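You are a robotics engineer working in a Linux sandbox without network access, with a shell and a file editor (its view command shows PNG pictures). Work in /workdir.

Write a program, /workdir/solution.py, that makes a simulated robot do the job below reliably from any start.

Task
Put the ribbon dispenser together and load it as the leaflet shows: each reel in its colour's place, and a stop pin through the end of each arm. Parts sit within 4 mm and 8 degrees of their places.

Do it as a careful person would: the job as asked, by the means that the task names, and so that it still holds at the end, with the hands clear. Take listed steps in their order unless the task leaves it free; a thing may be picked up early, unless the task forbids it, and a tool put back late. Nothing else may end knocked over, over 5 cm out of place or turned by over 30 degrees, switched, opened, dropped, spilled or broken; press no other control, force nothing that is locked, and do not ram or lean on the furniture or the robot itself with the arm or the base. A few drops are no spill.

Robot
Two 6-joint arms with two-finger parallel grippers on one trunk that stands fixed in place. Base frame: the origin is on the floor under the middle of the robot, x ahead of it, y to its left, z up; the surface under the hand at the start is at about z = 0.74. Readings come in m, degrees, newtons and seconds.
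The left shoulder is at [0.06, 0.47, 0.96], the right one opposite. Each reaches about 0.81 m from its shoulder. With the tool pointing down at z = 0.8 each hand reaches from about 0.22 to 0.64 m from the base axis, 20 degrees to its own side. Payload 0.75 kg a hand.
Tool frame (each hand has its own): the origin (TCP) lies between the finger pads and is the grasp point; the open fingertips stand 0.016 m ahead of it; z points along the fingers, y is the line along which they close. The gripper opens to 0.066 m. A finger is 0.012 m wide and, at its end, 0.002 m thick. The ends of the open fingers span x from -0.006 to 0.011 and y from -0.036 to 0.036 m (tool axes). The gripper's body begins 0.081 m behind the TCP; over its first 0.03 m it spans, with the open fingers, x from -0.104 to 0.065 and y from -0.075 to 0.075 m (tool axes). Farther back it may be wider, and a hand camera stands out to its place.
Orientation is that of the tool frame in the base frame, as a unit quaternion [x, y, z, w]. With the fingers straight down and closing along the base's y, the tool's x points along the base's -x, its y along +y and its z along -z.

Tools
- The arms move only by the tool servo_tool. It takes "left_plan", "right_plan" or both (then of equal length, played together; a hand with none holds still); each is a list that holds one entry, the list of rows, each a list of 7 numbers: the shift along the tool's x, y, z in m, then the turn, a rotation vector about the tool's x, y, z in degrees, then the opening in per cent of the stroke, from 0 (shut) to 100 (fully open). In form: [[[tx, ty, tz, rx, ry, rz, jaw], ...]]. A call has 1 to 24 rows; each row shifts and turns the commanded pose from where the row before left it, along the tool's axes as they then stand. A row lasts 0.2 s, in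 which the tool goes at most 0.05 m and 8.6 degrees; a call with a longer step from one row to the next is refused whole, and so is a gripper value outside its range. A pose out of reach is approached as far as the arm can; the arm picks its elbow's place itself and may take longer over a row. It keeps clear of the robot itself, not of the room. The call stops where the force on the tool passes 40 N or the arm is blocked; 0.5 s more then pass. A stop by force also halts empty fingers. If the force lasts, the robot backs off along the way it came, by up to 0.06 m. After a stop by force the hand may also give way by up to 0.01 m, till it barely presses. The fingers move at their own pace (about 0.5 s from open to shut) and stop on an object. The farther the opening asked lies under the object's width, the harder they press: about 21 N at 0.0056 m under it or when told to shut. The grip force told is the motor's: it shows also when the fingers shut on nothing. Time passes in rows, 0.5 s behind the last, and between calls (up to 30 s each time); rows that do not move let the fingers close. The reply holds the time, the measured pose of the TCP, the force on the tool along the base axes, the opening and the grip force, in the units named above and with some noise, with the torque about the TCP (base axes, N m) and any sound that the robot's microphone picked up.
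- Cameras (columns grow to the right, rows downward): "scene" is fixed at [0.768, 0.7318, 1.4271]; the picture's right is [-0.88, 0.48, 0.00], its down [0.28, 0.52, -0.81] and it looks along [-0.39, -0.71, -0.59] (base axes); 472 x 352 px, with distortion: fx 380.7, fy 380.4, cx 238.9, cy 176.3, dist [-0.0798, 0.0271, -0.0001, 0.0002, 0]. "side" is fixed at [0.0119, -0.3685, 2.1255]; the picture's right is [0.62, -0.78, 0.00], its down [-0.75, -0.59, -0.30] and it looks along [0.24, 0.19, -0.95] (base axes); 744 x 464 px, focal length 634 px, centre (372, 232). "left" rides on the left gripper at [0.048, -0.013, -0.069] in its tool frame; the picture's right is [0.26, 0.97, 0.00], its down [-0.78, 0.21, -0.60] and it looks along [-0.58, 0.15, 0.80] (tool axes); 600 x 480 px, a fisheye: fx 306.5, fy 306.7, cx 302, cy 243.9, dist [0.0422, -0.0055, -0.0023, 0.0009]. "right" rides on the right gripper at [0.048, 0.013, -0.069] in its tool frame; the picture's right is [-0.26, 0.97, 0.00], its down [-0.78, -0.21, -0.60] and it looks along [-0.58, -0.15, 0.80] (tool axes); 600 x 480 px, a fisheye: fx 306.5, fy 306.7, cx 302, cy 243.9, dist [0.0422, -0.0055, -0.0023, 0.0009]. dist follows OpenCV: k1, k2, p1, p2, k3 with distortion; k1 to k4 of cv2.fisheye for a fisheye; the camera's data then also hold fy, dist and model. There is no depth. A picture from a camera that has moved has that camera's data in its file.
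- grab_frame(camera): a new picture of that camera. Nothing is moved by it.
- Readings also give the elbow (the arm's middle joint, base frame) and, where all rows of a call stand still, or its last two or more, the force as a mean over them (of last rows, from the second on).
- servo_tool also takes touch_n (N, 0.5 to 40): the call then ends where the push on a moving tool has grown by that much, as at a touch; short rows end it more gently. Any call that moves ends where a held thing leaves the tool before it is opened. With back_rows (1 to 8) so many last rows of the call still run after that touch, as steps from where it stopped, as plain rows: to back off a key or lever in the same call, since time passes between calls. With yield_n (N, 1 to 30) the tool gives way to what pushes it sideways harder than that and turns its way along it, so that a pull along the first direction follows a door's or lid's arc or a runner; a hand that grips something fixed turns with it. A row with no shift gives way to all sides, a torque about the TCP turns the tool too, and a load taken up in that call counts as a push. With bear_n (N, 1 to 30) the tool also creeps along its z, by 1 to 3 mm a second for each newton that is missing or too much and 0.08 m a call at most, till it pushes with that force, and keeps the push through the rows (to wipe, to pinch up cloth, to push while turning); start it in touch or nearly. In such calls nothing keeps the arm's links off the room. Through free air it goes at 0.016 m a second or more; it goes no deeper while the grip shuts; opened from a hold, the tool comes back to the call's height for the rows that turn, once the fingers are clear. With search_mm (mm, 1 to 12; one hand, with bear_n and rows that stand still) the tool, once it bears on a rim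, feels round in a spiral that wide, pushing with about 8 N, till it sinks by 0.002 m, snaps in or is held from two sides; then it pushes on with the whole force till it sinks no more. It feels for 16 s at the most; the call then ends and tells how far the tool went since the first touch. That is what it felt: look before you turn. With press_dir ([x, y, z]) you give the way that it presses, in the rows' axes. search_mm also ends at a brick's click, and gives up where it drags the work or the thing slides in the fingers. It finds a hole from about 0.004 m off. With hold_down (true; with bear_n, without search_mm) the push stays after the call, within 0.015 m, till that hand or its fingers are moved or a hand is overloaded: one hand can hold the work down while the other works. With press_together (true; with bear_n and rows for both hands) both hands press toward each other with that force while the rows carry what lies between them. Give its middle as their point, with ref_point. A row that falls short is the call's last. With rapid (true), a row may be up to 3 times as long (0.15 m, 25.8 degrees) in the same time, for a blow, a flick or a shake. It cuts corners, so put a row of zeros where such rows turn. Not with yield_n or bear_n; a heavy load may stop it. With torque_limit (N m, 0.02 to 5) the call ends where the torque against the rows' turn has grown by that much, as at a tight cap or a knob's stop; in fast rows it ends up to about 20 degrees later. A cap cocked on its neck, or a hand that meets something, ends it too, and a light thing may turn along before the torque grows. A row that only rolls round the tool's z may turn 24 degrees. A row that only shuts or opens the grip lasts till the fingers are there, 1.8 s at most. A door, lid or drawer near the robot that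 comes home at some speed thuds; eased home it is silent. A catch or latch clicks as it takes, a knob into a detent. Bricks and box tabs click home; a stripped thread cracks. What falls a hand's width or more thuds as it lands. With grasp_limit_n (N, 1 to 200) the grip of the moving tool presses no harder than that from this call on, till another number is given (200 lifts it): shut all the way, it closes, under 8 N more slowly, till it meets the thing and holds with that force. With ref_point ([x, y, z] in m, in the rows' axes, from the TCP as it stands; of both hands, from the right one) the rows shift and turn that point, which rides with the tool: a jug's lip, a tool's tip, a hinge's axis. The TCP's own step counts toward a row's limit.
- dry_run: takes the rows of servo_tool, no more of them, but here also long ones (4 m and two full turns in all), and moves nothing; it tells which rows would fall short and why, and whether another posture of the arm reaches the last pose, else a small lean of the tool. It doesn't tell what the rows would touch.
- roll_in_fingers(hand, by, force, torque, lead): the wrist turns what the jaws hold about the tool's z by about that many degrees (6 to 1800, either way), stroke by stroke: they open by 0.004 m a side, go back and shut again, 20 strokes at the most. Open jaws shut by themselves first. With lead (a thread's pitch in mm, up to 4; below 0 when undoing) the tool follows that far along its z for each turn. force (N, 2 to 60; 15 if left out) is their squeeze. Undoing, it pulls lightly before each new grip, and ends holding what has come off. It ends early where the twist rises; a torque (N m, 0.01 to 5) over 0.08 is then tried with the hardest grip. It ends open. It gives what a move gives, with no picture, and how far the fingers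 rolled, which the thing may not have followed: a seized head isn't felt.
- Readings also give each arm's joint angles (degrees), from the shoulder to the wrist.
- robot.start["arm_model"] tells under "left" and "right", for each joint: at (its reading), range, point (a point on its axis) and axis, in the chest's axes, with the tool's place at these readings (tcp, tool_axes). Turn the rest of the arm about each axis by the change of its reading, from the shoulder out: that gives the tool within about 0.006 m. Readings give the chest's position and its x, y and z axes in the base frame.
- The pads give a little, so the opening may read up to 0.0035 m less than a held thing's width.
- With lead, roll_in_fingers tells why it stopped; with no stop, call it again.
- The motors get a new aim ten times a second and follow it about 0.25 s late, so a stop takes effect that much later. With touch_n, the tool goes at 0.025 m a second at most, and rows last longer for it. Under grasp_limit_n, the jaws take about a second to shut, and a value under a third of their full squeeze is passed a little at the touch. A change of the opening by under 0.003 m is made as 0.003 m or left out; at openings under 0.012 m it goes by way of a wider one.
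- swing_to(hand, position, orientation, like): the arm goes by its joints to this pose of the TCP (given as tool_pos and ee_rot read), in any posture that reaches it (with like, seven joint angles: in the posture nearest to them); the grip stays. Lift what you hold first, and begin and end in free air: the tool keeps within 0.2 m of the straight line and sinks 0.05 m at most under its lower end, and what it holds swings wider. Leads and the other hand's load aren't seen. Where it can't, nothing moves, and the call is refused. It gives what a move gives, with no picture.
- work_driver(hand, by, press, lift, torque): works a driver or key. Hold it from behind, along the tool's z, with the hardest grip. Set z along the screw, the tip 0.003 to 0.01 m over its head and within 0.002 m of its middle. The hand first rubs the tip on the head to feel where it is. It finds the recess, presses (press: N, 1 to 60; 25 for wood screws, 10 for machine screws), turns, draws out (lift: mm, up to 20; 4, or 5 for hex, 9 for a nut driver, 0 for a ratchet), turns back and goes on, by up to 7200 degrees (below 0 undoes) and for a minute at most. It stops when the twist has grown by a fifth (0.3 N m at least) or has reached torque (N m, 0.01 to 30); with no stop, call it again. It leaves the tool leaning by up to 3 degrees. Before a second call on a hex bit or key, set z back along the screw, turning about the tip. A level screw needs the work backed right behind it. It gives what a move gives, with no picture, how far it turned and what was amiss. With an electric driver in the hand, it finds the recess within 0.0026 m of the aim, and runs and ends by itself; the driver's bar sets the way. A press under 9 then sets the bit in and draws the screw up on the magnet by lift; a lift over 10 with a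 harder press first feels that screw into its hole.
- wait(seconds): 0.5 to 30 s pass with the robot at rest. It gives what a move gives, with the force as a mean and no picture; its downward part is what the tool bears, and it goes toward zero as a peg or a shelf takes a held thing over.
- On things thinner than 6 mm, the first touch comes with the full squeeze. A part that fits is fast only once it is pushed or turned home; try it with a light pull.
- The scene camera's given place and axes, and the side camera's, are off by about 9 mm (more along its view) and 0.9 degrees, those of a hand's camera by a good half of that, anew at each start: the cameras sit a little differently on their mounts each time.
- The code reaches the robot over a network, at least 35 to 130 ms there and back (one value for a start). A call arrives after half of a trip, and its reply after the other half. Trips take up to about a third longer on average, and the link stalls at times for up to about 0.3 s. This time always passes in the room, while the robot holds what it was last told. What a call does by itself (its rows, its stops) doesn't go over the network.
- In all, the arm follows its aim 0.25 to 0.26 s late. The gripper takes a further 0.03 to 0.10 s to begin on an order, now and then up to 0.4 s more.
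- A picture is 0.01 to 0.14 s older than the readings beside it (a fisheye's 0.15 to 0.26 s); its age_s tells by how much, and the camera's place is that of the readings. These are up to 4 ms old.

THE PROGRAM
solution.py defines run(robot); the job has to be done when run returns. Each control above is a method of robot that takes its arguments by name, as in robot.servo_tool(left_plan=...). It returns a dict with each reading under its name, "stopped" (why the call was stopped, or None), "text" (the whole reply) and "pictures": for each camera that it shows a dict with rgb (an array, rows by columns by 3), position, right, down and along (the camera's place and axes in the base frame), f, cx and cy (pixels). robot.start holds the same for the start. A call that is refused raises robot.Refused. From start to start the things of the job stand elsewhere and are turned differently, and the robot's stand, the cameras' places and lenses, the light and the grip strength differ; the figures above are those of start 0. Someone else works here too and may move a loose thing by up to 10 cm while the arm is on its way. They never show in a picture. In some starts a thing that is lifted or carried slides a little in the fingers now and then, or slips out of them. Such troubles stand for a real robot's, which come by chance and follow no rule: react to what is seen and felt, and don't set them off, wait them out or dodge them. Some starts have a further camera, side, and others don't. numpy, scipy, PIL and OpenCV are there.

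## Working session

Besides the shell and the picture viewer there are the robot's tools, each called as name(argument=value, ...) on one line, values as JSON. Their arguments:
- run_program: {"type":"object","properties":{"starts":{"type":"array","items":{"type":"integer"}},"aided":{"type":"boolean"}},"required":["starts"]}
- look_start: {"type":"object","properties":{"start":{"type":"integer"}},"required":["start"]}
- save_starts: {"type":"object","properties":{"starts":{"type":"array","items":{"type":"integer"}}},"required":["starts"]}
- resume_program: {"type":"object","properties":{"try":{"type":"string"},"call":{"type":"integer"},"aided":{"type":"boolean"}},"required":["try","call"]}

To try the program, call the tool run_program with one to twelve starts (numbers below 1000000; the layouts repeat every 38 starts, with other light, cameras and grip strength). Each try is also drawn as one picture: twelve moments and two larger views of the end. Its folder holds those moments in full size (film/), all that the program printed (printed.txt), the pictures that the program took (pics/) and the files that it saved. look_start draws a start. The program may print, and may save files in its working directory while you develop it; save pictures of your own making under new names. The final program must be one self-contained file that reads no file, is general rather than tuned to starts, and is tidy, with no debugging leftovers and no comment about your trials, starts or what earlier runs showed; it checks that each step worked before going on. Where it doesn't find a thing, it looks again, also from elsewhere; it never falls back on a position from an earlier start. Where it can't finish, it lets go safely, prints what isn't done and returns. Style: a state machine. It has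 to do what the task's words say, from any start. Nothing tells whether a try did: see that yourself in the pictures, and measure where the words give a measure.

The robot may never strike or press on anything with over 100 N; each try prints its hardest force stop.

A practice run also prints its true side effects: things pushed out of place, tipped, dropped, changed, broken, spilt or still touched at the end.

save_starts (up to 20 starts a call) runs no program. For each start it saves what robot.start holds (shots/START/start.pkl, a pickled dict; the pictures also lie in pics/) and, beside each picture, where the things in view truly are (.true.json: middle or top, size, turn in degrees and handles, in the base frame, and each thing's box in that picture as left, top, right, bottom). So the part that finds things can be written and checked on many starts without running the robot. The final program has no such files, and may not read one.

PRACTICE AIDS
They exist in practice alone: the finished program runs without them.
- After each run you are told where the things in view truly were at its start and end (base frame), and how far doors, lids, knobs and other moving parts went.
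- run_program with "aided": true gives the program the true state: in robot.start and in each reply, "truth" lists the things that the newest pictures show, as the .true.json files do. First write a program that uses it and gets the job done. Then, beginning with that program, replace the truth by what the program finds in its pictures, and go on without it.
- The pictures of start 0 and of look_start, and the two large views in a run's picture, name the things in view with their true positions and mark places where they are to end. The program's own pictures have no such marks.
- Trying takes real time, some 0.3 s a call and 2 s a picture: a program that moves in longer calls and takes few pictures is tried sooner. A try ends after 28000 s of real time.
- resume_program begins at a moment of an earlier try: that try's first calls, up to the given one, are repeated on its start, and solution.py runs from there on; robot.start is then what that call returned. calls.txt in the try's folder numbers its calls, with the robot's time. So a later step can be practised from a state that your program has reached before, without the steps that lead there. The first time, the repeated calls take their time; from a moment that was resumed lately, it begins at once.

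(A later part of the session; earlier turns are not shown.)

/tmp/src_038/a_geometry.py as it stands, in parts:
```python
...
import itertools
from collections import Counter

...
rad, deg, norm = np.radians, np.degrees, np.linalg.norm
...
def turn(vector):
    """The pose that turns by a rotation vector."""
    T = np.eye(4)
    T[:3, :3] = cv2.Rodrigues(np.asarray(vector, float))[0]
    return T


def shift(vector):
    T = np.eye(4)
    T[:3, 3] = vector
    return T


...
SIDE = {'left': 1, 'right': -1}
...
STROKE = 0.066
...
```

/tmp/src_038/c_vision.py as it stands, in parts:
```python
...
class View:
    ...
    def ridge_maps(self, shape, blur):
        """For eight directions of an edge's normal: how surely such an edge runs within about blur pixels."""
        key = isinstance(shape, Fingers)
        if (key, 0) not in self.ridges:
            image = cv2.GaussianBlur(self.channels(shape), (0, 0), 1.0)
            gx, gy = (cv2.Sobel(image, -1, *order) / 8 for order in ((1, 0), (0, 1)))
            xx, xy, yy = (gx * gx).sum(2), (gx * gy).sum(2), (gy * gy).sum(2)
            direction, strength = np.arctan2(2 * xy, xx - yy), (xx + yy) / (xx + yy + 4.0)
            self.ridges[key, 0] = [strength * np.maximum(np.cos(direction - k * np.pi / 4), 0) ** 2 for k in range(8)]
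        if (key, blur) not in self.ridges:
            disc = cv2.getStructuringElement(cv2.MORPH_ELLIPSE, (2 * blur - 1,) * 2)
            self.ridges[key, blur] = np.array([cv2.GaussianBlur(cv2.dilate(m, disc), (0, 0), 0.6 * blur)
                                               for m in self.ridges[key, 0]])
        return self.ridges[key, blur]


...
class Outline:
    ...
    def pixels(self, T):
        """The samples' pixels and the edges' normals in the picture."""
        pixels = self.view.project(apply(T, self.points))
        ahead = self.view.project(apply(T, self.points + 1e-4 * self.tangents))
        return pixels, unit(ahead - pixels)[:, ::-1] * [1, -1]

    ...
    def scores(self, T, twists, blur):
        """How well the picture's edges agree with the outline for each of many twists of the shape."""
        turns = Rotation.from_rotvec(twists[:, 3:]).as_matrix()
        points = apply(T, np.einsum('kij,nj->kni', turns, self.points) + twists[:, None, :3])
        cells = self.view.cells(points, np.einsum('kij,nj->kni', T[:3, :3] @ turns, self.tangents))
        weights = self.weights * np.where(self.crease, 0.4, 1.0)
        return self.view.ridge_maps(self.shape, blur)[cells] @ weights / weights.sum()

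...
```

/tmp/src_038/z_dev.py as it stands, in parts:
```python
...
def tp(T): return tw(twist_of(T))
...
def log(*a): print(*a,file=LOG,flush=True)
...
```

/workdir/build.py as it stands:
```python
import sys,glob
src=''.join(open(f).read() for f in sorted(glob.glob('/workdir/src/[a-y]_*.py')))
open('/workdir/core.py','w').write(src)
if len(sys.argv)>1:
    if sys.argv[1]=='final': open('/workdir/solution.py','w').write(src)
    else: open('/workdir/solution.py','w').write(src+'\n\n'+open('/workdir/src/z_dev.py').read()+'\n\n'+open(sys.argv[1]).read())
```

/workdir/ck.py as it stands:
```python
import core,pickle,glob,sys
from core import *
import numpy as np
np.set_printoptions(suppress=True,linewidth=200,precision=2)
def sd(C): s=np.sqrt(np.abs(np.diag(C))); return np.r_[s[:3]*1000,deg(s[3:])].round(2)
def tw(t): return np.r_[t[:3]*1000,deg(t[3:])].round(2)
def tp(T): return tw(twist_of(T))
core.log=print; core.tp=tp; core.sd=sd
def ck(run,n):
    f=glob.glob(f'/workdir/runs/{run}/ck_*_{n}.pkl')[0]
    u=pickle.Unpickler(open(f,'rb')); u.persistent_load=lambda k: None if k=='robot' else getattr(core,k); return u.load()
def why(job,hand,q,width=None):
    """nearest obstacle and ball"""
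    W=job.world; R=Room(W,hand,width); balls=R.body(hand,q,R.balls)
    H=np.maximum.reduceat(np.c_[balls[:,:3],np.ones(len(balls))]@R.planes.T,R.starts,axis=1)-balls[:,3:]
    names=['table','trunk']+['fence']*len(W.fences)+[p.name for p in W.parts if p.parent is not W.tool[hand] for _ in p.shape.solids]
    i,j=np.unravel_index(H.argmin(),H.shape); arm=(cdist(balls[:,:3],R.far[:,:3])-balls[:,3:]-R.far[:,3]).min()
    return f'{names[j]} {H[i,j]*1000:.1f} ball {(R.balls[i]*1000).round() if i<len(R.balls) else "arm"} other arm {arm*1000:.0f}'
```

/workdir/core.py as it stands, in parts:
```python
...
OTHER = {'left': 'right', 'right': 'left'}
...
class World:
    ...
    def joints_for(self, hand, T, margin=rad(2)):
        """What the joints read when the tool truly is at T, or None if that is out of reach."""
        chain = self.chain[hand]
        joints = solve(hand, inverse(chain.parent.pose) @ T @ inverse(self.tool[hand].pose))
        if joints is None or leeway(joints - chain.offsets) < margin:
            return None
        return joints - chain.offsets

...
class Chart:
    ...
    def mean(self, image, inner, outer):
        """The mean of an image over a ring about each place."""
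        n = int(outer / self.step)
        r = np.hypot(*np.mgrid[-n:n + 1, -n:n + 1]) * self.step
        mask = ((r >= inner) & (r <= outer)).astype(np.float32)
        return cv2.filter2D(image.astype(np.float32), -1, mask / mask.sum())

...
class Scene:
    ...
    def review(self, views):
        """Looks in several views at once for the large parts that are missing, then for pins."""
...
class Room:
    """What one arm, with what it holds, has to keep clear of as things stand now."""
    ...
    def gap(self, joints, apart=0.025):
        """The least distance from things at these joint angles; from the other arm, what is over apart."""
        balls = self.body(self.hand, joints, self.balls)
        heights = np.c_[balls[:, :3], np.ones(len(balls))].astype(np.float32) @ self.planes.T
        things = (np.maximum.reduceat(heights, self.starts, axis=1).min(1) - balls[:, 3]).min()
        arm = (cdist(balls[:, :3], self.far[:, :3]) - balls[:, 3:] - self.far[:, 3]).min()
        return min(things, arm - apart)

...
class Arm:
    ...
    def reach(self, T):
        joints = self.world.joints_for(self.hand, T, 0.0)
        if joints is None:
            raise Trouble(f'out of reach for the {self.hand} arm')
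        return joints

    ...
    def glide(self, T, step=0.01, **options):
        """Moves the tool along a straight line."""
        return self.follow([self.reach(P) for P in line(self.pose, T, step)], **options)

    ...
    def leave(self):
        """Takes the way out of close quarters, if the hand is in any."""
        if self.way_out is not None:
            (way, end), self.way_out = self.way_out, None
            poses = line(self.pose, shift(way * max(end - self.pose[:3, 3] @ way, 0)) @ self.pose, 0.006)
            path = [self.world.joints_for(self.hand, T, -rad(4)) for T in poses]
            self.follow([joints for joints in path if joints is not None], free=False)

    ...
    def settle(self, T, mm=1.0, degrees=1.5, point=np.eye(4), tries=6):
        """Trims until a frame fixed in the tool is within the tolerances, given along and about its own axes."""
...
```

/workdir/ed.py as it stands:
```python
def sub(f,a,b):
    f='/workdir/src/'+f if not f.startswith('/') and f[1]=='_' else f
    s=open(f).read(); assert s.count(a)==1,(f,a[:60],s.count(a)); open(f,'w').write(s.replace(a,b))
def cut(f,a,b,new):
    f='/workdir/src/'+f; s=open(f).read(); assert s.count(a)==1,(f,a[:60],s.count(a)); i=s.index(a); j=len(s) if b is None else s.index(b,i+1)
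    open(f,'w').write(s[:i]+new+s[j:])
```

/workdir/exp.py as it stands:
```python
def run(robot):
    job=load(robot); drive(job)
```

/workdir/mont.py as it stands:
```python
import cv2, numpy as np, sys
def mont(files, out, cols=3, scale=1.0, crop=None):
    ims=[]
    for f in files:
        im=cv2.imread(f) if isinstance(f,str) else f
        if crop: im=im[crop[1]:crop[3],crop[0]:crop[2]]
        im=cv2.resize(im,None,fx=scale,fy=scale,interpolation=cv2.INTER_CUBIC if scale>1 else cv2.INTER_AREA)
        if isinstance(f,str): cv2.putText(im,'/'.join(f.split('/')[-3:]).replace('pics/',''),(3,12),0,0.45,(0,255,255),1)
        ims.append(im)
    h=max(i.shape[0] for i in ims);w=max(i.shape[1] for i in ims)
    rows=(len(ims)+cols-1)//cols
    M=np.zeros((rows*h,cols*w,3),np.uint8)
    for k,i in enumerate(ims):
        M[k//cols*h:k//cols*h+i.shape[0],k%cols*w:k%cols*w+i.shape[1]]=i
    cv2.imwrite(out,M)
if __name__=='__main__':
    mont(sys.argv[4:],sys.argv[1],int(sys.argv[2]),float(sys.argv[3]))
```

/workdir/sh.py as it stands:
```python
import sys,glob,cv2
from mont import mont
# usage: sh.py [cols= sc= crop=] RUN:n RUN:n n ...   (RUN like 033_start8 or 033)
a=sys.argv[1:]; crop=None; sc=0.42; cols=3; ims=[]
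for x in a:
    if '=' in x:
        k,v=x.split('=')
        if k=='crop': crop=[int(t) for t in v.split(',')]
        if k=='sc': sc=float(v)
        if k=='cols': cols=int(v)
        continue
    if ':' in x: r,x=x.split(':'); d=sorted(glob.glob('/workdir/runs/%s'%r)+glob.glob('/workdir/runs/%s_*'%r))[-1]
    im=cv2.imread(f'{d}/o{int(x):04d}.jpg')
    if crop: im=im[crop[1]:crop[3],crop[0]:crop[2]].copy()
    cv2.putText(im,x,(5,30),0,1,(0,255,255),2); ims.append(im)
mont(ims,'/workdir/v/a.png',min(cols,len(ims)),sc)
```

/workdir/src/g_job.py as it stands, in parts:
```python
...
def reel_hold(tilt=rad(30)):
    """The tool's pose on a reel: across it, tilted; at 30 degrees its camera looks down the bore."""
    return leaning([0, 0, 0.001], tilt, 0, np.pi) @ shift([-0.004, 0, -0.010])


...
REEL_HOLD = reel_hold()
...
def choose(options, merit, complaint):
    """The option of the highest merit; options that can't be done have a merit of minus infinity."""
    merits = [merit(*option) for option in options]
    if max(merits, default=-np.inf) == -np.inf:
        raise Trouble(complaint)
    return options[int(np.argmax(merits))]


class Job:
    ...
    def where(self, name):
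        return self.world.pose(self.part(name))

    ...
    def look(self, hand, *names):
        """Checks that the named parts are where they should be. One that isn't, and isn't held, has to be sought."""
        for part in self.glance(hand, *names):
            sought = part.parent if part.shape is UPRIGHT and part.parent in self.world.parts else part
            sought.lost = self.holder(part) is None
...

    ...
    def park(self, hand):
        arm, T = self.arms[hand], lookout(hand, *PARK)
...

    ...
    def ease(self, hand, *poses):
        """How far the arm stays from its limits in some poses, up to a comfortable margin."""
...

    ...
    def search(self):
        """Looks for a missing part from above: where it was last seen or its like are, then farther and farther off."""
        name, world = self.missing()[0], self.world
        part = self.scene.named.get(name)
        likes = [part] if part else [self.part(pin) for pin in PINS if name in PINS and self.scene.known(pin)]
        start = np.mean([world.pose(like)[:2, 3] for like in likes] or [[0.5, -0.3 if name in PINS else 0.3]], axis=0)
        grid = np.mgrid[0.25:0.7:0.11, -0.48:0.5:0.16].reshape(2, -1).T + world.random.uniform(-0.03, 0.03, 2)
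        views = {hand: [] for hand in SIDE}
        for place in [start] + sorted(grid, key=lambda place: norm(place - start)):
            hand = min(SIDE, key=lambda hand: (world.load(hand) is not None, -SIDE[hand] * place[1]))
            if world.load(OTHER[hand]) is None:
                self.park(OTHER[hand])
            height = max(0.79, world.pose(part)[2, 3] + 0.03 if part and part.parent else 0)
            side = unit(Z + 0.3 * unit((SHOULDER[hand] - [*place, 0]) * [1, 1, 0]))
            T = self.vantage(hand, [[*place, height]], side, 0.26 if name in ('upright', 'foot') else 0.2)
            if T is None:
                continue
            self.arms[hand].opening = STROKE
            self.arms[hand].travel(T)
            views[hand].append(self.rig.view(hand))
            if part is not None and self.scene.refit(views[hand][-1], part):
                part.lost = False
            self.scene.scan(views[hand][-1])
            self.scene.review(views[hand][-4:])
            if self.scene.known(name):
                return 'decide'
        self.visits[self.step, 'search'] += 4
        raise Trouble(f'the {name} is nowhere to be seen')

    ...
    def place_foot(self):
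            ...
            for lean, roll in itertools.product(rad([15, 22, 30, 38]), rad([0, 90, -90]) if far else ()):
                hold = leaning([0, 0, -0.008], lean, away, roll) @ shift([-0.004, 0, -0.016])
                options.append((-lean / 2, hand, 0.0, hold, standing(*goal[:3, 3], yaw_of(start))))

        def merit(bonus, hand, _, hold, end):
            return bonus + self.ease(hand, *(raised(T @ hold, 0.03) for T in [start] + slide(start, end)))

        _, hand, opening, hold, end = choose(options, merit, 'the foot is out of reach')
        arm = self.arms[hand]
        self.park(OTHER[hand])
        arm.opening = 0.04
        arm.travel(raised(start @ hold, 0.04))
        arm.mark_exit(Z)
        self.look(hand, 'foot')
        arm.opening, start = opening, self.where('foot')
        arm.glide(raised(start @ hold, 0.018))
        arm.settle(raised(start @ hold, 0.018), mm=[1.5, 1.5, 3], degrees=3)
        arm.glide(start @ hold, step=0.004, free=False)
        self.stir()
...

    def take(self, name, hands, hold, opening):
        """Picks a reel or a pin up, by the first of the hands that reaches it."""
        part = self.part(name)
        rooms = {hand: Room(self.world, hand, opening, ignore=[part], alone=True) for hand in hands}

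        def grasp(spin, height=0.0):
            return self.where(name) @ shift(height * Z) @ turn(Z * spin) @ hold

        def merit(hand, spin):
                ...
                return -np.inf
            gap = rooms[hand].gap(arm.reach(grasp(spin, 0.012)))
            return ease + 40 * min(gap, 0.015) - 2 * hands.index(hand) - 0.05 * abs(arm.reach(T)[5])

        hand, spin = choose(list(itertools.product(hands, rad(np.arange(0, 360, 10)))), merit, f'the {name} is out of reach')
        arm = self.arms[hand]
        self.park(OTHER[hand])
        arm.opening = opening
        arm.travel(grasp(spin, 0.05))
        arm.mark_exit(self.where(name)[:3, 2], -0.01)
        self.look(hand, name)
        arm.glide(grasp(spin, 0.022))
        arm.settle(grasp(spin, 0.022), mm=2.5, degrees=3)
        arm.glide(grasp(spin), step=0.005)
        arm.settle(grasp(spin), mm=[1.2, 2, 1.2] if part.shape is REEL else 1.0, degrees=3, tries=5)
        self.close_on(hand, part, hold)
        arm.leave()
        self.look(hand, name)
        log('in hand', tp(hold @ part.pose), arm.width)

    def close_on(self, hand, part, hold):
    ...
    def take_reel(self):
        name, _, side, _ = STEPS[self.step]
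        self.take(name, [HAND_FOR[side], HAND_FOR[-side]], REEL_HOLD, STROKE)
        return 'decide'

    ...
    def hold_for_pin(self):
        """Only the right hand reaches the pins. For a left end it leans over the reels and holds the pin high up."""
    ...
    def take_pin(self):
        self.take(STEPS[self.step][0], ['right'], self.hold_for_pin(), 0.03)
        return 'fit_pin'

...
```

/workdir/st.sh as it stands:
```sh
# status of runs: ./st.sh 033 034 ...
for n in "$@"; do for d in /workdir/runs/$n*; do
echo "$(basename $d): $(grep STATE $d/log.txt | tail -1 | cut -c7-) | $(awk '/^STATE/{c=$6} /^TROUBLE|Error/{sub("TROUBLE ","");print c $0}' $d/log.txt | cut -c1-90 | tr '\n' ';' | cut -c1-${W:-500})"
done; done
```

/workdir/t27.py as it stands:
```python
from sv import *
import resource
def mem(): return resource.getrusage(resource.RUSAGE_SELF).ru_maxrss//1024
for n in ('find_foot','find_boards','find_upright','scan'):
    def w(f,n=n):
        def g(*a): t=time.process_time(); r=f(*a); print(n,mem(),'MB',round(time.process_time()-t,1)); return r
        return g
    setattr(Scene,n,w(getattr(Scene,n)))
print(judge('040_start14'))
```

```bash
cd /workdir && cat > e_tmp.py <<'EOF'
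from ed import *
sub('c_vision.py','''            self.ridges[key, 0] = [strength * np.maximum(np.cos(direction - k * np.pi / 4), 0) ** 2 for k in range(8)]
''','''            self.ridges[key, 0] = [np.uint8(255 * strength * np.maximum(np.cos(direction - k * np.pi / 4), 0) ** 2)
                                   for k in range(8)]
''')
sub('c_vision.py','''how surely such an edge runs within about blur pixels."""''','''how surely (0 to 255) such an edge runs within about blur pixels."""''')
sub('c_vision.py','''[cells] @ weights / weights.sum()''','''[cells] @ weights / (255 * weights.sum())''')
sub('g_job.py','''        views = {hand: [] for hand in SIDE}
''','''        views = {hand: deque(maxlen=4) for hand in SIDE}
''')
sub('g_job.py','self.scene.review(views[hand][-4:])','self.scene.review(views[hand])')
sub('a_geometry.py','import Counter','import Counter, deque')
EOF
python3 e_tmp.py && python3 build.py && OMP_NUM_THREADS=1 timeout 200 python3 t27.py; cat > t28.py <<'EOF'
from ck import *
job=ck('040_start11',572); W=job.world; P=job.where('red'); print(P.round(3))
part=job.part('red')
for tilt in (30,15,0):
  hold=reel_hold(rad(tilt)); print('tilt',tilt)
  for spin in range(0,360,20):
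    T=P@turn(Z*rad(spin))@hold; T2=P@shift(0.05*Z)@turn(Z*rad(spin))@hold
    e=job.ease('left',T2,T); q=W.joints_for('left',T,0)
    if q is None: continue
    R=Room(W,'left',STROKE,ignore=[part],alone=True)
    W.parts.remove(part); s=why(job,'left',q,STROKE); W.parts.append(part)
    print(spin,T[:3,2].round(2),round(deg(e),0),s)
EOF
python3 t28.py
```

```text
scan 162 MB 0.8
scan 180 MB 0.5
scan 183 MB 0.2
scan 186 MB 0.3
scan 203 MB 0.6
scan 221 MB 0.8
scan 224 MB 0.2
scan 228 MB 0.5
find_foot 250 MB 2.1
find_boards 255 MB 0.4
find_upright 314 MB 4.1
040_14  13s | 
[[ 0.78  0.07 -0.63  0.26]
 [-0.09  1.   -0.01  0.34]
 [ 0.62  0.06  0.78  0.77]
 [ 0.    0.    0.    1.  ]]
tilt 30
0 [ 0.93 -0.04 -0.36] 16.0 trunk -104.2 ball [ -82.    0. -123.   29.] other arm 369
20 [ 0.92  0.13 -0.37] 22.0 trunk -100.7 ball [ -82.    0. -123.   29.] other arm 349
40 [ 0.86  0.29 -0.41] 25.0 trunk -84.5 ball [ -82.    0. -123.   29.] other arm 330
60 [ 0.77  0.42 -0.49] 25.0 trunk -57.5 ball [ -82.    0. -123.   29.] other arm 309
80 [ 0.64  0.49 -0.59] 25.0 trunk -48.5 ball [ 13. -63. -93.  13.] other arm 274
100 [ 0.51  0.51 -0.7 ] 25.0 trunk -38.1 ball [ 13. -63. -93.  13.] other arm 258
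120 [ 0.38  0.46 -0.8 ] 25.0 trunk -22.3 ball [ 13. -63. -93.  13.] other arm 266
140 [ 0.27  0.36 -0.89] 25.0 trunk -7.8 ball [ 52. -12. -82.  18.] other arm 293
160 [ 0.19  0.22 -0.96] 23.0 trunk -4.4 ball [ 52. -12. -82.  18.] other arm 327
180 [ 0.16  0.05 -0.99] 13.0 trunk -1.0 ball [ 52. -12. -82.  18.] other arm 342
200 [ 0.17 -0.12 -0.98] -inf trunk -2.8 ball [ 52.  12. -82.  18.] other arm 363
220 [ 0.23 -0.28 -0.93] -inf trunk -6.2 ball [ 52.  12. -82.  18.] other arm 378
240 [ 0.32 -0.4  -0.86] 8.0 trunk -13.2 ball [ 13.  63. -93.  13.] other arm 395
260 [ 0.44 -0.48 -0.76] -inf trunk -31.1 ball [ 13.  63. -93.  13.] other arm 405
280 [ 0.58 -0.49 -0.65] -inf trunk -44.3 ball [ 13.  63. -93.  13.] other arm 416
320 [ 0.82 -0.35 -0.45] -inf trunk -72.7 ball [ -82.    0. -123.   29.] other arm 324
340 [ 0.9  -0.21 -0.39] 9.0 trunk -94.4 ball [ -82.    0. -123.   29.] other arm 361
tilt 15
0 [ 0.81 -0.02 -0.59] 12.0 trunk -93.2 ball [ -82.    0. -123.   29.] other arm 362
20 [ 0.8   0.07 -0.59] 16.0 trunk -91.3 ball [ -82.    0. -123.   29.] other arm 351
40 [ 0.77  0.16 -0.62] 19.0 trunk -80.8 ball [ -82.    0. -123.   29.] other arm 341
60 [ 0.72  0.22 -0.66] 22.0 trunk -62.9 ball [ -82.    0. -123.   29.] other arm 326
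80 [ 0.66  0.26 -0.71] 24.0 trunk -49.2 ball [-13. -63. -93.  13.] other arm 298
100 [ 0.59  0.27 -0.76] 25.0 trunk -45.0 ball [ 13. -63. -93.  13.] other arm 286
120 [ 0.52  0.24 -0.82] 25.0 trunk -35.9 ball [ 13. -63. -93.  13.] other arm 293
140 [ 0.46  0.19 -0.86] 24.0 trunk -22.1 ball [ 13. -63. -93.  13.] other arm 316
160 [ 0.42  0.12 -0.9 ] 18.0 trunk -22.0 ball [ 52. -12. -82.  18.] other arm 341
180 [ 0.41  0.03 -0.91] 12.0 trunk -20.4 ball [ 52. -12. -82.  18.] other arm 347
200 [ 0.41 -0.06 -0.91] -inf trunk -21.5 ball [ 52.  12. -82.  18.] other arm 358
220 [ 0.44 -0.14 -0.89] -inf trunk -21.9 ball [ 52.  12. -82.  18.] other arm 370
240 [ 0.49 -0.2  -0.85] 8.0 trunk -29.7 ball [ 13.  63. -93.  13.] other arm 383
260 [ 0.56 -0.24 -0.8 ] -inf trunk -41.3 ball [ 13.  63. -93.  13.] other arm 387
280 [ 0.62 -0.25 -0.74] -inf trunk -47.5 ball [ 13.  63. -93.  13.] other arm 389
300 [ 0.69 -0.23 -0.68] -inf trunk -51.9 ball [-13.  63. -93.  13.] other arm 387
320 [ 0.75 -0.18 -0.64] 5.0 trunk -71.2 ball [ -82.    0. -123.   29.] other arm 387
340 [ 0.79 -0.1  -0.61] 8.0 trunk -86.2 ball [ -82.    0. -123.   29.] other arm 374
tilt 0
0 [ 0.63  0.01 -0.78] 13.0 trunk -52.7 ball [ -82.    0. -123.   29.] other arm 355
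20 [ 0.63  0.01 -0.78] 13.0 trunk -51.3 ball [ -82.    0. -123.   29.] other arm 354
40 [ 0.63  0.01 -0.78] 14.0 trunk -43.6 ball [ -82.    0. -123.   29.] other arm 354
60 [ 0.63  0.01 -0.78] 14.0 trunk -44.6 ball [-13. -63. -93.  13.] other arm 350
80 [ 0.63  0.01 -0.78] 14.0 trunk -47.2 ball [-13. -63. -93.  13.] other arm 331
100 [ 0.63  0.01 -0.78] 14.0 trunk -46.1 ball [ 13. -63. -93.  13.] other arm 323
120 [ 0.63  0.01 -0.78] 14.0 trunk -44.7 ball [ 13. -63. -93.  13.] other arm 327
140 [ 0.63  0.01 -0.78] 14.0 trunk -37.7 ball [ 13. -63. -93.  13.] other arm 343
160 [ 0.63  0.01 -0.78] 14.0 trunk -34.1 ball [ 52. -12. -82.  18.] other arm 356
180 [ 0.63  0.01 -0.78] -inf trunk -34.3 ball [ 52. -12. -82.  18.] other arm 353
200 [ 0.63  0.01 -0.78] -inf trunk -34.8 ball [ 52.  12. -82.  18.] other arm 354
220 [ 0.63  0.01 -0.78] -inf trunk -32.2 ball [ 52.  12. -82.  18.] other arm 358
240 [ 0.63  0.01 -0.78] 13.0 trunk -41.7 ball [ 13.  63. -93.  13.] other arm 369
260 [ 0.63  0.01 -0.78] 13.0 trunk -45.9 ball [ 13.  63. -93.  13.] other arm 362
280 [ 0.63  0.01 -0.78] 12.0 trunk -46.5 ball [-13.  63. -93.  13.] other arm 363
300 [ 0.63  0.01 -0.78] 12.0 trunk -46.7 ball [-13.  63. -93.  13.] other arm 362
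320 [ 0.63  0.01 -0.78] 13.0 trunk -42.1 ball [-13.  63. -93.  13.] other arm 366
340 [ 0.63  0.01 -0.78] 13.0 trunk -47.6 ball [ -82.    0. -123.   29.] other arm 361
```

```bash
cd /workdir && cat > e_tmp.py <<'EOF'
from ed import *
cut('g_job.py','    def take(self, name, hands, hold, opening):','        arm = self.arms[hand]\n        self.park(OTHER[hand])\n        arm.opening = opening','''    def take(self, name, hands, holds, opening):
        """Picks a reel or a pin up, with the first of the hands and in the first of the holds that will do."""
        part = self.part(name)
        rooms = {hand: Room(self.world, hand, opening, ignore=[part], alone=True) for hand in hands}

        def merit(hand, k, spin):
            poses = [self.where(name) @ shift(height * Z) @ turn(Z * spin) @ holds[k] for height in (0.05, 0.012, 0)]
            ease = self.ease(hand, *poses)
            if ease == -np.inf:
                return ease
            path = [self.arms[hand].reach(T) for T in poses]
            gaps = [rooms[hand].gap(joints) for joints in path]
            cost = 2 * hands.index(hand) + 0.5 * k + 0.05 * abs(path[-1][5])
            return ease + 40 * min(*gaps[:2], 0.015) - cost if min(gaps) > 0.002 else -np.inf

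        def grasp(height):
            return self.where(name) @ shift(height * Z) @ turn(Z * spin) @ holds[k]

        options = list(itertools.product(hands, range(len(holds)), rad(np.arange(0, 360, 10))))
        hand, k, spin = choose(options, merit, f'the {name} is out of reach')
''')
s=open('src/g_job.py').read()
s=s.replace('grasp(spin, 0.05))\n        arm.mark','grasp(0.05))\n        arm.mark').replace('grasp(spin, 0.022)','grasp(0.022)').replace('arm.glide(grasp(spin), step','arm.glide(grasp(0), step').replace('arm.settle(grasp(spin), mm','arm.settle(grasp(0), mm')
open('src/g_job.py','w').write(s)
sub('g_job.py','''        self.close_on(hand, part, hold)
        arm.leave()
        self.look(hand, name)
        log('in hand', tp(hold @ part.pose), arm.width)''','''        self.close_on(hand, part, holds[k])
        arm.leave()
        self.look(hand, name)
        log('in hand', name, k, tp(holds[k] @ part.pose), arm.width)''')
sub('g_job.py',"HAND_FOR[-side]], REEL_HOLD, STROKE)","HAND_FOR[-side]], [REEL_HOLD, reel_hold(rad(42))], STROKE)")
sub('g_job.py',"['right'], self.hold_for_pin(), 0.03)","['right'], [self.hold_for_pin()], 0.03)")
EOF
python3 e_tmp.py && python3 build.py && python3 build.py exp.py && python3 -c "import solution" && grep -n "grasp(" src/g_job.py; grep -n "STATE" runs/040_start11/log.txt | sed -n '36,42p'; for r in 19 7 21 9; do grep -B3 -A3 TROUBLE runs/040_start$r/log.txt | cut -c1-220; echo; done; grep -h "in hand" runs/040_start*/log.txt | awk '{print}' | sort | uniq | awk 'NR%6==0' | head -30
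```

```text
475:        def grasp(height):
483:        arm.travel(grasp(0.05))
486:        arm.glide(grasp(0.022))
487:        arm.settle(grasp(0.022), mm=2.5, degrees=3)
488:        arm.glide(grasp(0), step=0.005)
489:        arm.settle(grasp(0), mm=[1.2, 2, 1.2] if part.shape is REEL else 1.0, degrees=3, tries=5)
437:STATE hand_over 8 at call 480, t=900.0, cpu=93
452:STATE thread_reel 8 at call 496, t=943.3, cpu=94
471:STATE push_reel 8 at call 518, t=982.0, cpu=97
473:STATE take_reel 9 at call 519, t=983.3, cpu=97
485:STATE hand_over 9 at call 531, t=1009.4, cpu=98
500:STATE thread_reel 9 at call 547, t=1054.0, cpu=100
521:STATE push_reel 9 at call 571, t=1095.3, cpu=103
STATE place_foot 0 at call 33, t=61.5, cpu=31
   [34] 68.3 servo r n=24  p=[0.4447, -0.0091, 0.8197] F=[-5.6, -8.2, 0.0] w=0.04  
   [35] 69.9 servo r n=3  p=[0.4456, -0.0039, 0.8135] F=[-7.0, -9.2, 1.0] w=0.04  
TROUBLE place_foot 0 the foot does not show where it should be
  view 37 r foot:0.12/22/18 foot:0.47/21/21 foot:0.44/20/6 foot:0.44/20/4
   [38] 74.5 servo r n=1  p=[0.4456, -0.0034, 0.8132] F=[-5.1, -7.1, 0.8] w=0.04  
STATE search 0 at call 39, t=75.9, cpu=32

   [70] 136.8 servo l n=5  p=[0.3626, 0.0161, 0.8603] F=[4.0, -3.4, 5.4] w=0.0176  
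   [71] 138.7 servo l n=5  p=[0.3583, 0.0233, 0.8589] F=[2.8, -8.2, -0.6] w=0.0176  
== [-1.07  2.23 -1.95  3.02 -5.62  0.21] [352.22  10.   -90.79]
TROUBLE seat_upright 0 the tenon missed its slot
  view 73 r foot:0.97/18/1 upright:0.63/50/8 upright:0.91/49/5 purple:0.81/32/2 brown:0.94/30/0 blue:0.93/18/0 pink:0.93/9/1
   [74] 143.5 servo l n=3  p=[0.3574, 0.0233, 0.8723] F=[0.3, -0.4, -5.6] w=0.0176  
STATE seat_upright 0 at call 75, t=144.9, cpu=37

   [537] 1022.0 servo r n=24  p=[0.2563, -0.3137, 1.0018] F=[-0.7, 0.7, -3.5] w=0.066  
   [538] 1024.8 servo r n=10  p=[0.2448, -0.4238, 1.0477] F=[-0.2, 1.2, -3.0] w=0.066  
   [539] 1028.7 servo l n=15  p=[0.347, 0.2396, 0.8279] F=[-4.0, 3.4, 0.6] w=0.066  
TROUBLE take_reel 10 the red does not show where it should be
  view 541 l red:0.06/24/0 red:0.04/24/1 red:0.08/24/1 red:0.14/21/3
   [542] 1032.3 servo l n=1  p=[0.3474, 0.2391, 0.828] F=[-3.9, 4.5, 1.9] w=0.066  
STATE search 10 at call 543, t=1033.6, cpu=95

   [587] 1084.9 servo l n=24  p=[0.2364, 0.2817, 0.9953] F=[-0.5, 0.6, -3.2] w=0.066  
   [588] 1088.3 servo l n=13  p=[0.2479, 0.4198, 1.0485] F=[-0.6, -0.5, -3.4] w=0.066  
   [589] 1091.9 servo r n=14  p=[0.3143, -0.2456, 0.8307] F=[-3.6, -3.5, 1.8] w=0.066  
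TROUBLE take_reel 11 the purple does not show where it should be
  view 591 r purple:0.07/24/2 purple:0.14/24/8 purple:0.15/24/1 purple:0.84/28/31 foot:1.00/2/0
   [592] 1095.2 servo r n=1  p=[0.3146, -0.2451, 0.8307] F=[-2.9, -3.0, 0.8] w=0.066  
STATE search 11 at call 593, t=1096.5, cpu=99

in hand [ 0.18  0.26  0.57  1.85  0.45 -0.  ] 0.0522
in hand [ 0.38 -0.15  0.57 -0.69 -0.07 -0.  ] 0.0525
in hand [ 0.54  0.22 -1.65  0.06 -0.76 -0.01] 0.0177
in hand [ 0.68  0.1   0.64  0.8  -0.1   0.  ] 0.0524
in hand [ 0.77 -0.09  1.9   0.98  0.09  0.  ] 0.0108
in hand [ 1.21 -0.3   0.77 -0.17 -0.32  0.  ] 0.0111
in hand [ 2.15 -0.29  0.35 -1.42 -0.12  0.  ] 0.0525
in hand [-0.12 -0.71  3.18  0.09 -0.54 -0.  ] 0.0112
in hand [-0.25 -0.22 -0.21 -1.49 -0.05  0.  ] 0.0522
in hand [-0.37  0.18  0.64  0.44  0.85 -0.  ] 0.0525
in hand [-0.53  0.21  0.11  0.65 -0.21 -0.  ] 0.0525
in hand [-0.6   0.11  1.02  0.67  0.55 -0.  ] 0.0524
in hand [-0.68 -0.12  0.62 -1.1   0.07  0.  ] 0.0527
in hand [-0.76 -0.32 -0.89 -2.09  0.39 -0.  ]
in hand [-0.85 -0.18  1.84  0.27  1.47  0.  ] 0.0112
in hand [-1.05 -1.31  2.98  0.06  0.7   0.05] 0.0175
in hand [-1.57 -0.34  1.3  -0.11 -0.61 -0.  ] 0.0111
in hand [0.21 0.1  1.02 0.9  0.41 0.  ] 0.0525
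```

resume_program(try="040_start11", call=572)

```text
start 11: the program ran to its end; ended at 1716 s after 464 calls; force stops 0; side effects: none; picture: runs/041_start11/film.png
truly, at the start (base frame, m): dispenser foot middle [0.468, 0.046, 0.754], turned -8.0 degrees; dispenser upright middle [0.498, 0.348, 0.81], turned -89.0 degrees; ribbon reel middle [0.387, 0.432, 0.77], turned -89.0 degrees; ribbon reel middle [0.307, -0.371, 0.77], turned -90.0 degrees; ribbon reel middle [0.263, 0.34, 0.767], turned -51.0 degrees; ribbon reel middle [0.391, -0.371, 0.77], turned -90.0 degrees; ribbon reel middle [0.305, 0.259, 0.77], turned -89.0 degrees; ribbon reel middle [0.307, -0.199, 0.77], turned -90.0 degrees; ribbon reel middle [0.303, 0.431, 0.77], turned -89.0 degrees; ribbon reel middle [0.389, 0.26, 0.77], turned -89.0 degrees; ribbon reel middle [0.419, -0.286, 0.77], turned 101.0 degrees; ribbon reel middle [0.391, -0.199, 0.77], turned -90.0 degrees; stop pin middle [0.53, -0.21, 0.761], turned -90.0 degrees; stop pin middle [0.53, -0.26, 0.761], turned -90.0 degrees; stop pin middle [0.53, -0.31, 0.761], turned -90.0 degrees; stop pin middle [0.53, -0.36, 0.761], turned -90.0 degrees
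truly, at the end (base frame, m): dispenser foot middle [0.36, 0.006, 0.754], turned -85.0 degrees; dispenser upright middle [0.36, 0.006, 0.814], turned -85.0 degrees; ribbon reel middle [0.309, 0.023, 0.81], turned -175.0 degrees; ribbon reel middle [0.306, 0.048, 0.81], turned 5.0 degrees; ribbon reel middle [0.304, 0.074, 0.81], turned -175.0 degrees; ribbon reel middle [0.313, -0.02, 0.81], turned 5.0 degrees; ribbon reel middle [0.315, -0.045, 0.81], turned -174.0 degrees; ribbon reel middle [0.317, -0.07, 0.81], turned 5.0 degrees; ribbon reel middle [0.408, 0.033, 0.855], turned -175.0 degrees; ribbon reel middle [0.406, 0.057, 0.855], turned -175.0 degrees; ribbon reel middle [0.412, -0.01, 0.855], turned -175.0 degrees; ribbon reel middle [0.414, -0.035, 0.855], turned 5.0 degrees; stop pin middle [0.302, 0.095, 0.819], turned 15.0 degrees; stop pin middle [0.404, 0.078, 0.864], turned 28.0 degrees; stop pin middle [0.416, -0.056, 0.864], turned 36.0 degrees; reel board middle [0.422, 0.347, 0.749], turned -89.0 degrees
undone: []
```

```bash
cd /workdir && W=250 ./st.sh 041; grep "STATE\|TROUBLE\|in hand\|tried" runs/041_start11/log.txt | cut -c1-120 | head -60; cat lined.py; for r in 6 12 7 9 19 21; do python3 lined.py 040_start$r | tail -3; done
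```

```text
041_start11: None 13 at call 1036, t=1716.0, cpu=77 | 652,fit_pin 12 the third pin does not go into its hole;
STATE take_reel 10 at call 573, t=1097.7, cpu=1
in hand red 1 [ 1.04 -0.06  0.23 -0.48 -0.38  0.  ] 0.0522
STATE thread_reel 10 at call 586, t=1121.7, cpu=2
tried [ 0.5  -0.7  -8.43 -0.02 -0.33  0.06]
STATE push_reel 10 at call 605, t=1150.1, cpu=4
STATE take_reel 11 at call 606, t=1151.2, cpu=4
in hand purple 0 [ 1.09  0.3   0.02  2.48 -0.18 -0.  ] 0.0525
STATE thread_reel 11 at call 618, t=1174.3, cpu=5
tried [ 0.81  0.21 -7.49 -0.1   0.57  0.12]
STATE push_reel 11 at call 637, t=1203.1, cpu=8
STATE take_pin 12 at call 638, t=1204.2, cpu=8
in hand third pin 0 [-0.78 -0.71  1.41 -0.78  1.28  0.  ] 0.0112
STATE fit_pin 12 at call 652, t=1226.5, cpu=8
tried [-0.   -0.22 -0.87]
tried [ 0.1  -0.31 -0.83]
tried [-0.38 -1.93 -0.31]
tried [-0.23 -0.45 -1.43]
tried [ 0.23 -0.49 -0.53]
tried [-0.81 -1.26 -0.12]
tried [ 0.29 -0.57 -0.38]
tried [-3.7  -2.54 -0.51]
tried [ 0.14 -0.12 -0.94]
tried [-2.34 -0.47  0.33]
TROUBLE fit_pin 12 the third pin does not go into its hole
STATE fit_pin 12 at call 902, t=1514.6, cpu=54
tried [-0.88 -0.25 -3.27]
STATE press_pin 12 at call 963, t=1590.7, cpu=66
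STATE take_pin 13 at call 964, t=1591.8, cpu=66
in hand fourth pin 0 [-0.35 -0.56  1.25  0.62  0.61 -0.  ] 0.0109
STATE fit_pin 13 at call 979, t=1618.2, cpu=67
tried [ 0.56 -0.34 -1.62]
tried [ 0.42 -0.2  -2.38]
STATE press_pin 13 at call 1014, t=1666.2, cpu=73
STATE inspect 13 at call 1015, t=1667.3, cpu=73
STATE finish 13 at call 1033, t=1707.6, cpu=77
STATE None 13 at call 1036, t=1716.0, cpu=77
import sys,glob,re,numpy as np,collections
np.set_printoptions(suppress=True,linewidth=200,precision=2)
for pat in sys.argv[1:]:
  for d in sorted(glob.glob(f'runs/{pat}*')):
    st=None; R=collections.OrderedDict()
    for l in open(d+'/log.txt'):
        if l.startswith('STATE'): st=tuple(l.split()[1:3])
        if 'lined' in l: R.setdefault(st,[]).append('.')
        if l.startswith('tried'): R.setdefault(st,[]).append('T')
        if l.startswith('TROUBLE') and st in R: R[st].append('!')
    print(d[5:],' '.join(f"{k[0][0]}{k[1]}:{''.join(v)}" for k,v in R.items()))
040_start6 t0:..T.T t1:...T t2:...T t3:...T f4:......T f5:.T t6:..T t7:..T t8:....T t9:..T t10:..T t11:....T f12:....T f13:.......T...T
040_start12 t0:..T t1:..T..T t2:.T t3:...T..T f4:...T f5:......T t6:..T t7:...T t8:..T t9:..T t10:..T t11:.T...T f12:......T............T.T.....T.........T f13:.....T
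040_start7 t0:...T.T.T t1:..T t2:...T t3:...T f4:.....T f5:........T t6:.....T t7:...T t8:..T t9:...T t10:...T t11:.....T f12:....T f13:.....T...T.T.T
040_start9 t0:...T t1:...T t2:.T t3:.T f4:.........T f5:....T t6:..T t7:....T t8:....T t9:..T t10:.T t11:...T f12:...........T...T....T...T f13:..T
040_start19 t0:..T t1:....T t2:...T t3:...T f4:........T f5:.....T......T t6:.T t7:..T t8:..T t9:..T t10:..T t11:....T f12:.....T f13:......T
040_start21 t0:..T t1:..T t2:..T t3:..T f4:..T f5:....T...T.T..T...T t6:..T t7:.....T t8:..T t9:..T t10:..T t11:..T f12:.........T.T f13:....T....T
```

```bash
cd /workdir && cat > pins.py <<'EOF'
import sys,glob,re,numpy as np,collections
np.set_printoptions(suppress=True,linewidth=200,precision=2)
S=collections.defaultdict(list)
for pat in sys.argv[1:]:
  for d in sorted(glob.glob(f'runs/{pat}*')):
    st=None; R=collections.defaultdict(list)
    for l in open(d+'/log.txt'):
        if l.startswith('STATE'): st=l.split()[1:3]
        if l.startswith('tried') and st[0]=='fit_pin': R[int(st[1])].append(np.array(l[l.index('[')+1:l.index(']')].split(),float))
    for k,v in R.items(): S[k].append((d[5:],len(v),v[-1]))
for k in sorted(S):
    A=np.array([x[2] for x in S[k]]); print(k,'tries',[x[1] for x in S[k]],'mean',A.mean(0),'sd',A.std(0))
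    print('    x',A[:,0]); print('    y',A[:,1])
EOF
python3 pins.py 035 038 040 041; sed -n '/STATE fit_pin 12 at call 652/,/TROUBLE/p' runs/041_start11/log.txt | grep -v "^   \[" | cut -c1-170 | head -40
```

```text
4 tries [1, 1, 1, 1, 1, 1, 2, 1, 1, 1, 1, 1, 1, 1, 1, 1, 1] mean [-0.03  0.02 -3.7 ] sd [0.28 0.23 0.9 ]
    x [ 0.23 -0.35 -0.06 -0.2   0.45 -0.25 -0.35  0.11  0.31  0.11 -0.67  0.18  0.15  0.08  0.14 -0.36  0.  ]
    y [ 0.31 -0.06  0.08  0.11 -0.11 -0.06 -0.26  0.19  0.19 -0.3  -0.4   0.41  0.3  -0.12  0.22 -0.26  0.18]
5 tries [1, 1, 1, 1, 2, 1, 1, 1, 1, 1, 1, 1, 2, 5, 1, 1, 1] mean [ 0.15 -0.06 -3.32] sd [0.29 0.19 0.69]
    x [ 0.2   0.46 -0.05 -0.12  0.01  0.29  0.22  0.35  0.49  0.08  0.09  0.23 -0.22 -0.41  0.84 -0.04  0.06]
    y [ 0.1  -0.43 -0.33 -0.28 -0.04 -0.21  0.09  0.11 -0.19 -0.04 -0.01  0.    0.08 -0.26  0.23 -0.03  0.19]
12 tries [3, 1, 1, 1, 1, 2, 2, 1, 5, 3, 5, 1, 2, 1, 1, 4, 11] mean [-0.28 -0.01 -3.26] sd [0.33 0.27 0.75]
    x [-0.54  0.01 -0.09 -0.77 -0.2  -0.78  0.14  0.3  -0.24 -0.06 -0.25  0.11 -0.61 -0.27 -0.2  -0.42 -0.88]
    y [ 0.09 -0.31 -0.13  0.36 -0.25 -0.17 -0.21  0.41  0.25 -0.32  0.26  0.2   0.16  0.31 -0.5   0.01 -0.25]
13 tries [3, 1, 2, 1, 1, 1, 2, 1, 1, 2, 1, 1, 2, 2, 4, 1, 2] mean [ 0.48 -0.28 -2.55] sd [0.21 0.22 0.44]
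    x [0.19 0.29 0.51 0.67 0.41 0.29 0.56 0.61 0.64 0.54 1.   0.26 0.21 0.52 0.3  0.74 0.42]
    y [-0.2  -0.38 -0.53 -0.34 -0.29 -0.68 -0.53 -0.2  -0.04 -0.38 -0.06 -0.09 -0.53  0.25 -0.2  -0.38 -0.2 ]
STATE fit_pin 12 at call 652, t=1226.5, cpu=8
  view 651 r third pin:0.84/22/1 fourth pin:0.89/18/4
  view 658 r third pin:0.73/22/3 third pin:0.74/23/1 foot:1.00/4/2 orange:1.00/7/1 red:1.00/11/6 pink:1.00/7/10 first pin:0.88/14/6
  view 660 l foot:1.00/14/1 upright:0.67/12/1 third pin:0.71/22/13 third pin:0.85/21/4 red:0.81/29/3 first pin:0.79/15/7 orange:0.74/11/1 pink:0.83/23/1 yellow:0.96/9/0 c
  view 663 r third pin:0.76/13/2 third pin:0.78/13/3 foot:1.00/3/2 orange:0.81/9/1 red:0.97/12/2 pink:1.00/4/1 first pin:0.66/10/1
    lined [-0.45  1.11  0.39] [-0.61  1.69  2.35]
  view 665 l foot:0.95/14/1 upright:0.66/10/1 third pin:0.88/21/1 red:0.88/26/0 first pin:0.74/15/4 orange:0.69/7/0 pink:0.85/24/1 yellow:0.95/6/0 cream:0.87/12/1 green:0
  view 668 r third pin:0.66/17/0 third pin:0.80/17/3 third pin:0.79/17/1 foot:1.00/3/1 orange:0.92/9/0 red:0.97/12/1 pink:1.00/4/1 first pin:0.78/9/1
    lined [-0.67 -0.06 -0.96] [-0.79  1.19  1.38]
  view 670 l foot:1.00/14/1 upright:0.63/10/0 third pin:0.75/22/4 third pin:0.86/21/2 red:0.78/26/0 first pin:0.85/14/3 orange:0.70/7/1 pink:0.76/24/1 yellow:0.90/6/0 cre
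  view 673 r third pin:0.54/16/1 third pin:0.67/14/3 third pin:0.70/14/1 third pin:0.57/15/1 foot:0.88/3/3 orange:0.81/9/1 red:1.00/12/1 pink:1.00/4/3 first pin:0.62/10/1
    lined [-0.01  0.19  0.23] [-0.87  1.43  1.07]
  view 675 l foot:0.99/14/2 upright:0.51/10/0 third pin:0.84/21/8 red:0.86/26/0 first pin:0.81/14/1 orange:0.60/8/1 pink:0.86/23/2 yellow:0.90/6/0 cream:0.70/12/0 green:0
  view 678 r third pin:0.93/10/0 foot:1.00/3/1 orange:0.81/9/1 red:0.92/12/2 pink:1.00/4/2 first pin:0.79/6/1
tried [-0.   -0.22 -0.87]
  view 680 l foot:0.98/14/1 upright:0.55/10/2 third pin:0.77/21/1 third pin:0.86/21/1 red:0.75/27/1 first pin:0.78/12/1 orange:0.69/6/0 pink:0.87/23/2 yellow:0.89/6/1 cre
  view 683 r third pin:0.82/14/0 foot:1.00/3/0 orange:0.96/9/0 red:0.95/12/1 pink:1.00/4/1 first pin:0.69/9/1
    lined [0.08 0.11 0.88] [-0.67  1.37  1.19]
  view 685 l foot:0.97/14/2 upright:0.55/10/1 third pin:0.85/21/2 red:0.83/26/0 first pin:0.76/14/2 orange:0.69/6/0 pink:0.87/23/1 yellow:0.90/6/0 cream:0.89/12/0 green:0
  view 688 r third pin:0.91/11/0 foot:1.00/3/1 orange:0.81/9/1 red:0.97/12/2 pink:1.00/4/1 first pin:0.66/10/1
tried [ 0.1  -0.31 -0.83]
  view 690 l foot:0.94/14/1 upright:0.46/10/1 third pin:0.83/21/2 red:0.85/26/1 first pin:0.82/13/0 orange:0.69/6/0 pink:0.88/22/1 yellow:0.89/6/0 cream:0.88/11/0 green:0
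  view 693 r third pin:0.96/11/0 foot:1.00/3/1 orange:0.85/9/1 red:0.87/12/7 pink:0.92/4/10 first pin:0.67/9/12
    lined [-0.23  1.6   1.39] [-0.7   1.87  1.42]
  view 695 l foot:0.98/14/2 upright:0.82/10/2 third pin:0.79/21/0 third pin:0.79/23/1 red:0.85/26/1 first pin:0.81/14/1 orange:0.71/7/0 pink:0.83/23/0 yellow:0.90/6/0 cre
  view 698 r third pin:0.58/17/0 third pin:0.76/17/2 third pin:0.80/17/1 foot:1.00/3/2 orange:0.96/9/1 red:0.95/12/0 pink:1.00/4/3 first pin:0.68/9/3
    lined [-1.37  0.75  0.32] [-1.04  1.69  0.99]
  view 700 l foot:1.00/14/0 upright:0.54/10/1 third pin:0.75/21/5 third pin:0.88/21/2 red:0.88/26/0 first pin:0.85/14/1 orange:0.70/7/0 pink:0.76/23/0 yellow:0.90/6/1 cre
  view 703 r third pin:0.67/17/1 third pin:0.73/17/2 third pin:0.75/17/1 foot:1.00/3/1 orange:0.85/9/1 red:0.95/12/0 pink:1.00/4/3 first pin:0.73/9/3
    lined [ 0.24 -0.56 -0.53] [-1.06  1.53  0.72]
  view 705 l foot:0.99/14/0 upright:0.63/10/0 third pin:0.83/21/0 red:0.84/26/0 first pin:0.81/14/1 orange:0.70/7/0 pink:0.84/23/1 yellow:0.90/6/0 cream:0.87/12/0 green:0
  view 708 r third pin:0.67/14/0 third pin:0.74/14/2 third pin:0.80/13/1 foot:1.00/3/2 orange:0.85/9/2 red:0.97/12/0 pink:1.00/4/2 first pin:0.64/9/1
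    lined [-0.44  0.04  1.39] [-1.04  1.41  0.74]
  view 710 l foot:0.99/14/0 upright:0.52/10/0 third pin:0.78/21/1 third pin:0.78/21/0 red:0.86/27/0 first pin:0.78/14/0 orange:0.70/7/0 pink:0.90/23/1 yellow:0.95/6/0 cre
  view 713 r third pin:0.79/11/0 third pin:0.85/12/0 foot:1.00/3/1 orange:0.85/9/1 red:0.97/12/1 pink:1.00/4/2 first pin:0.70/6/1
tried [-0.38 -1.93 -0.31]
  view 715 l foot:0.92/14/0 upright:0.49/9/0 third pin:0.87/21/0 red:0.82/26/1 first pin:0.90/12/1 orange:0.67/6/0 pink:0.89/22/0 yellow:0.89/6/0 cream:0.74/11/0 green:0.
  view 718 r third pin:0.66/16/0 third pin:0.76/16/3 third pin:0.75/15/1 foot:1.00/3/1 orange:0.96/9/2 red:0.95/12/9 pink:1.00/4/9 first pin:0.65/8/9
    lined [-0.13 -0.11  0.77] [-1.04  1.18  0.73]
  view 720 l foot:0.98/14/2 upright:0.67/10/2 third pin:0.75/21/0 third pin:0.78/21/0 red:0.88/26/1 first pin:0.81/13/1 orange:0.69/6/0 pink:0.88/22/0 yellow:0.89/6/0 cre
```

```bash
cd /workdir && python3 sh.py cols=2 sc=0.55 041_start11:690 688 040_start12:720 722 2>&1 | tail -2; ls runs/040_start12/o07[0-3]*
```

```text
cv2.error: OpenCV(4.12.0) /io/opencv/modules/imgproc/src/resize.cpp:4208: error: (-215:Assertion failed) !ssize.empty() in function 'resize'

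runs/040_start12/o0701.jpg
runs/040_start12/o0703.jpg
runs/040_start12/o0706.jpg
runs/040_start12/o0708.jpg
runs/040_start12/o0711.jpg
runs/040_start12/o0713.jpg
runs/040_start12/o0716.jpg
runs/040_start12/o0718.jpg
runs/040_start12/o0721.jpg
runs/040_start12/o0723.jpg
runs/040_start12/o0726.jpg
runs/040_start12/o0728.jpg
runs/040_start12/o0731.jpg
runs/040_start12/o0733.jpg
runs/040_start12/o0736.jpg
runs/040_start12/o0738.jpg
```

View /workdir/runs/041_start11/o0690.jpg

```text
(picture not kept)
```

```bash
cd /workdir
rm -rf /tmp/src_041; cp -r src /tmp/src_041; du -sh runs; df -h /workdir | tail -1; tail -3 solution.py
```

```text
3.9G	runs
/dev/vda        252G  5.7G   76G   7% /

def run(robot):
    job=load(robot); drive(job)
```

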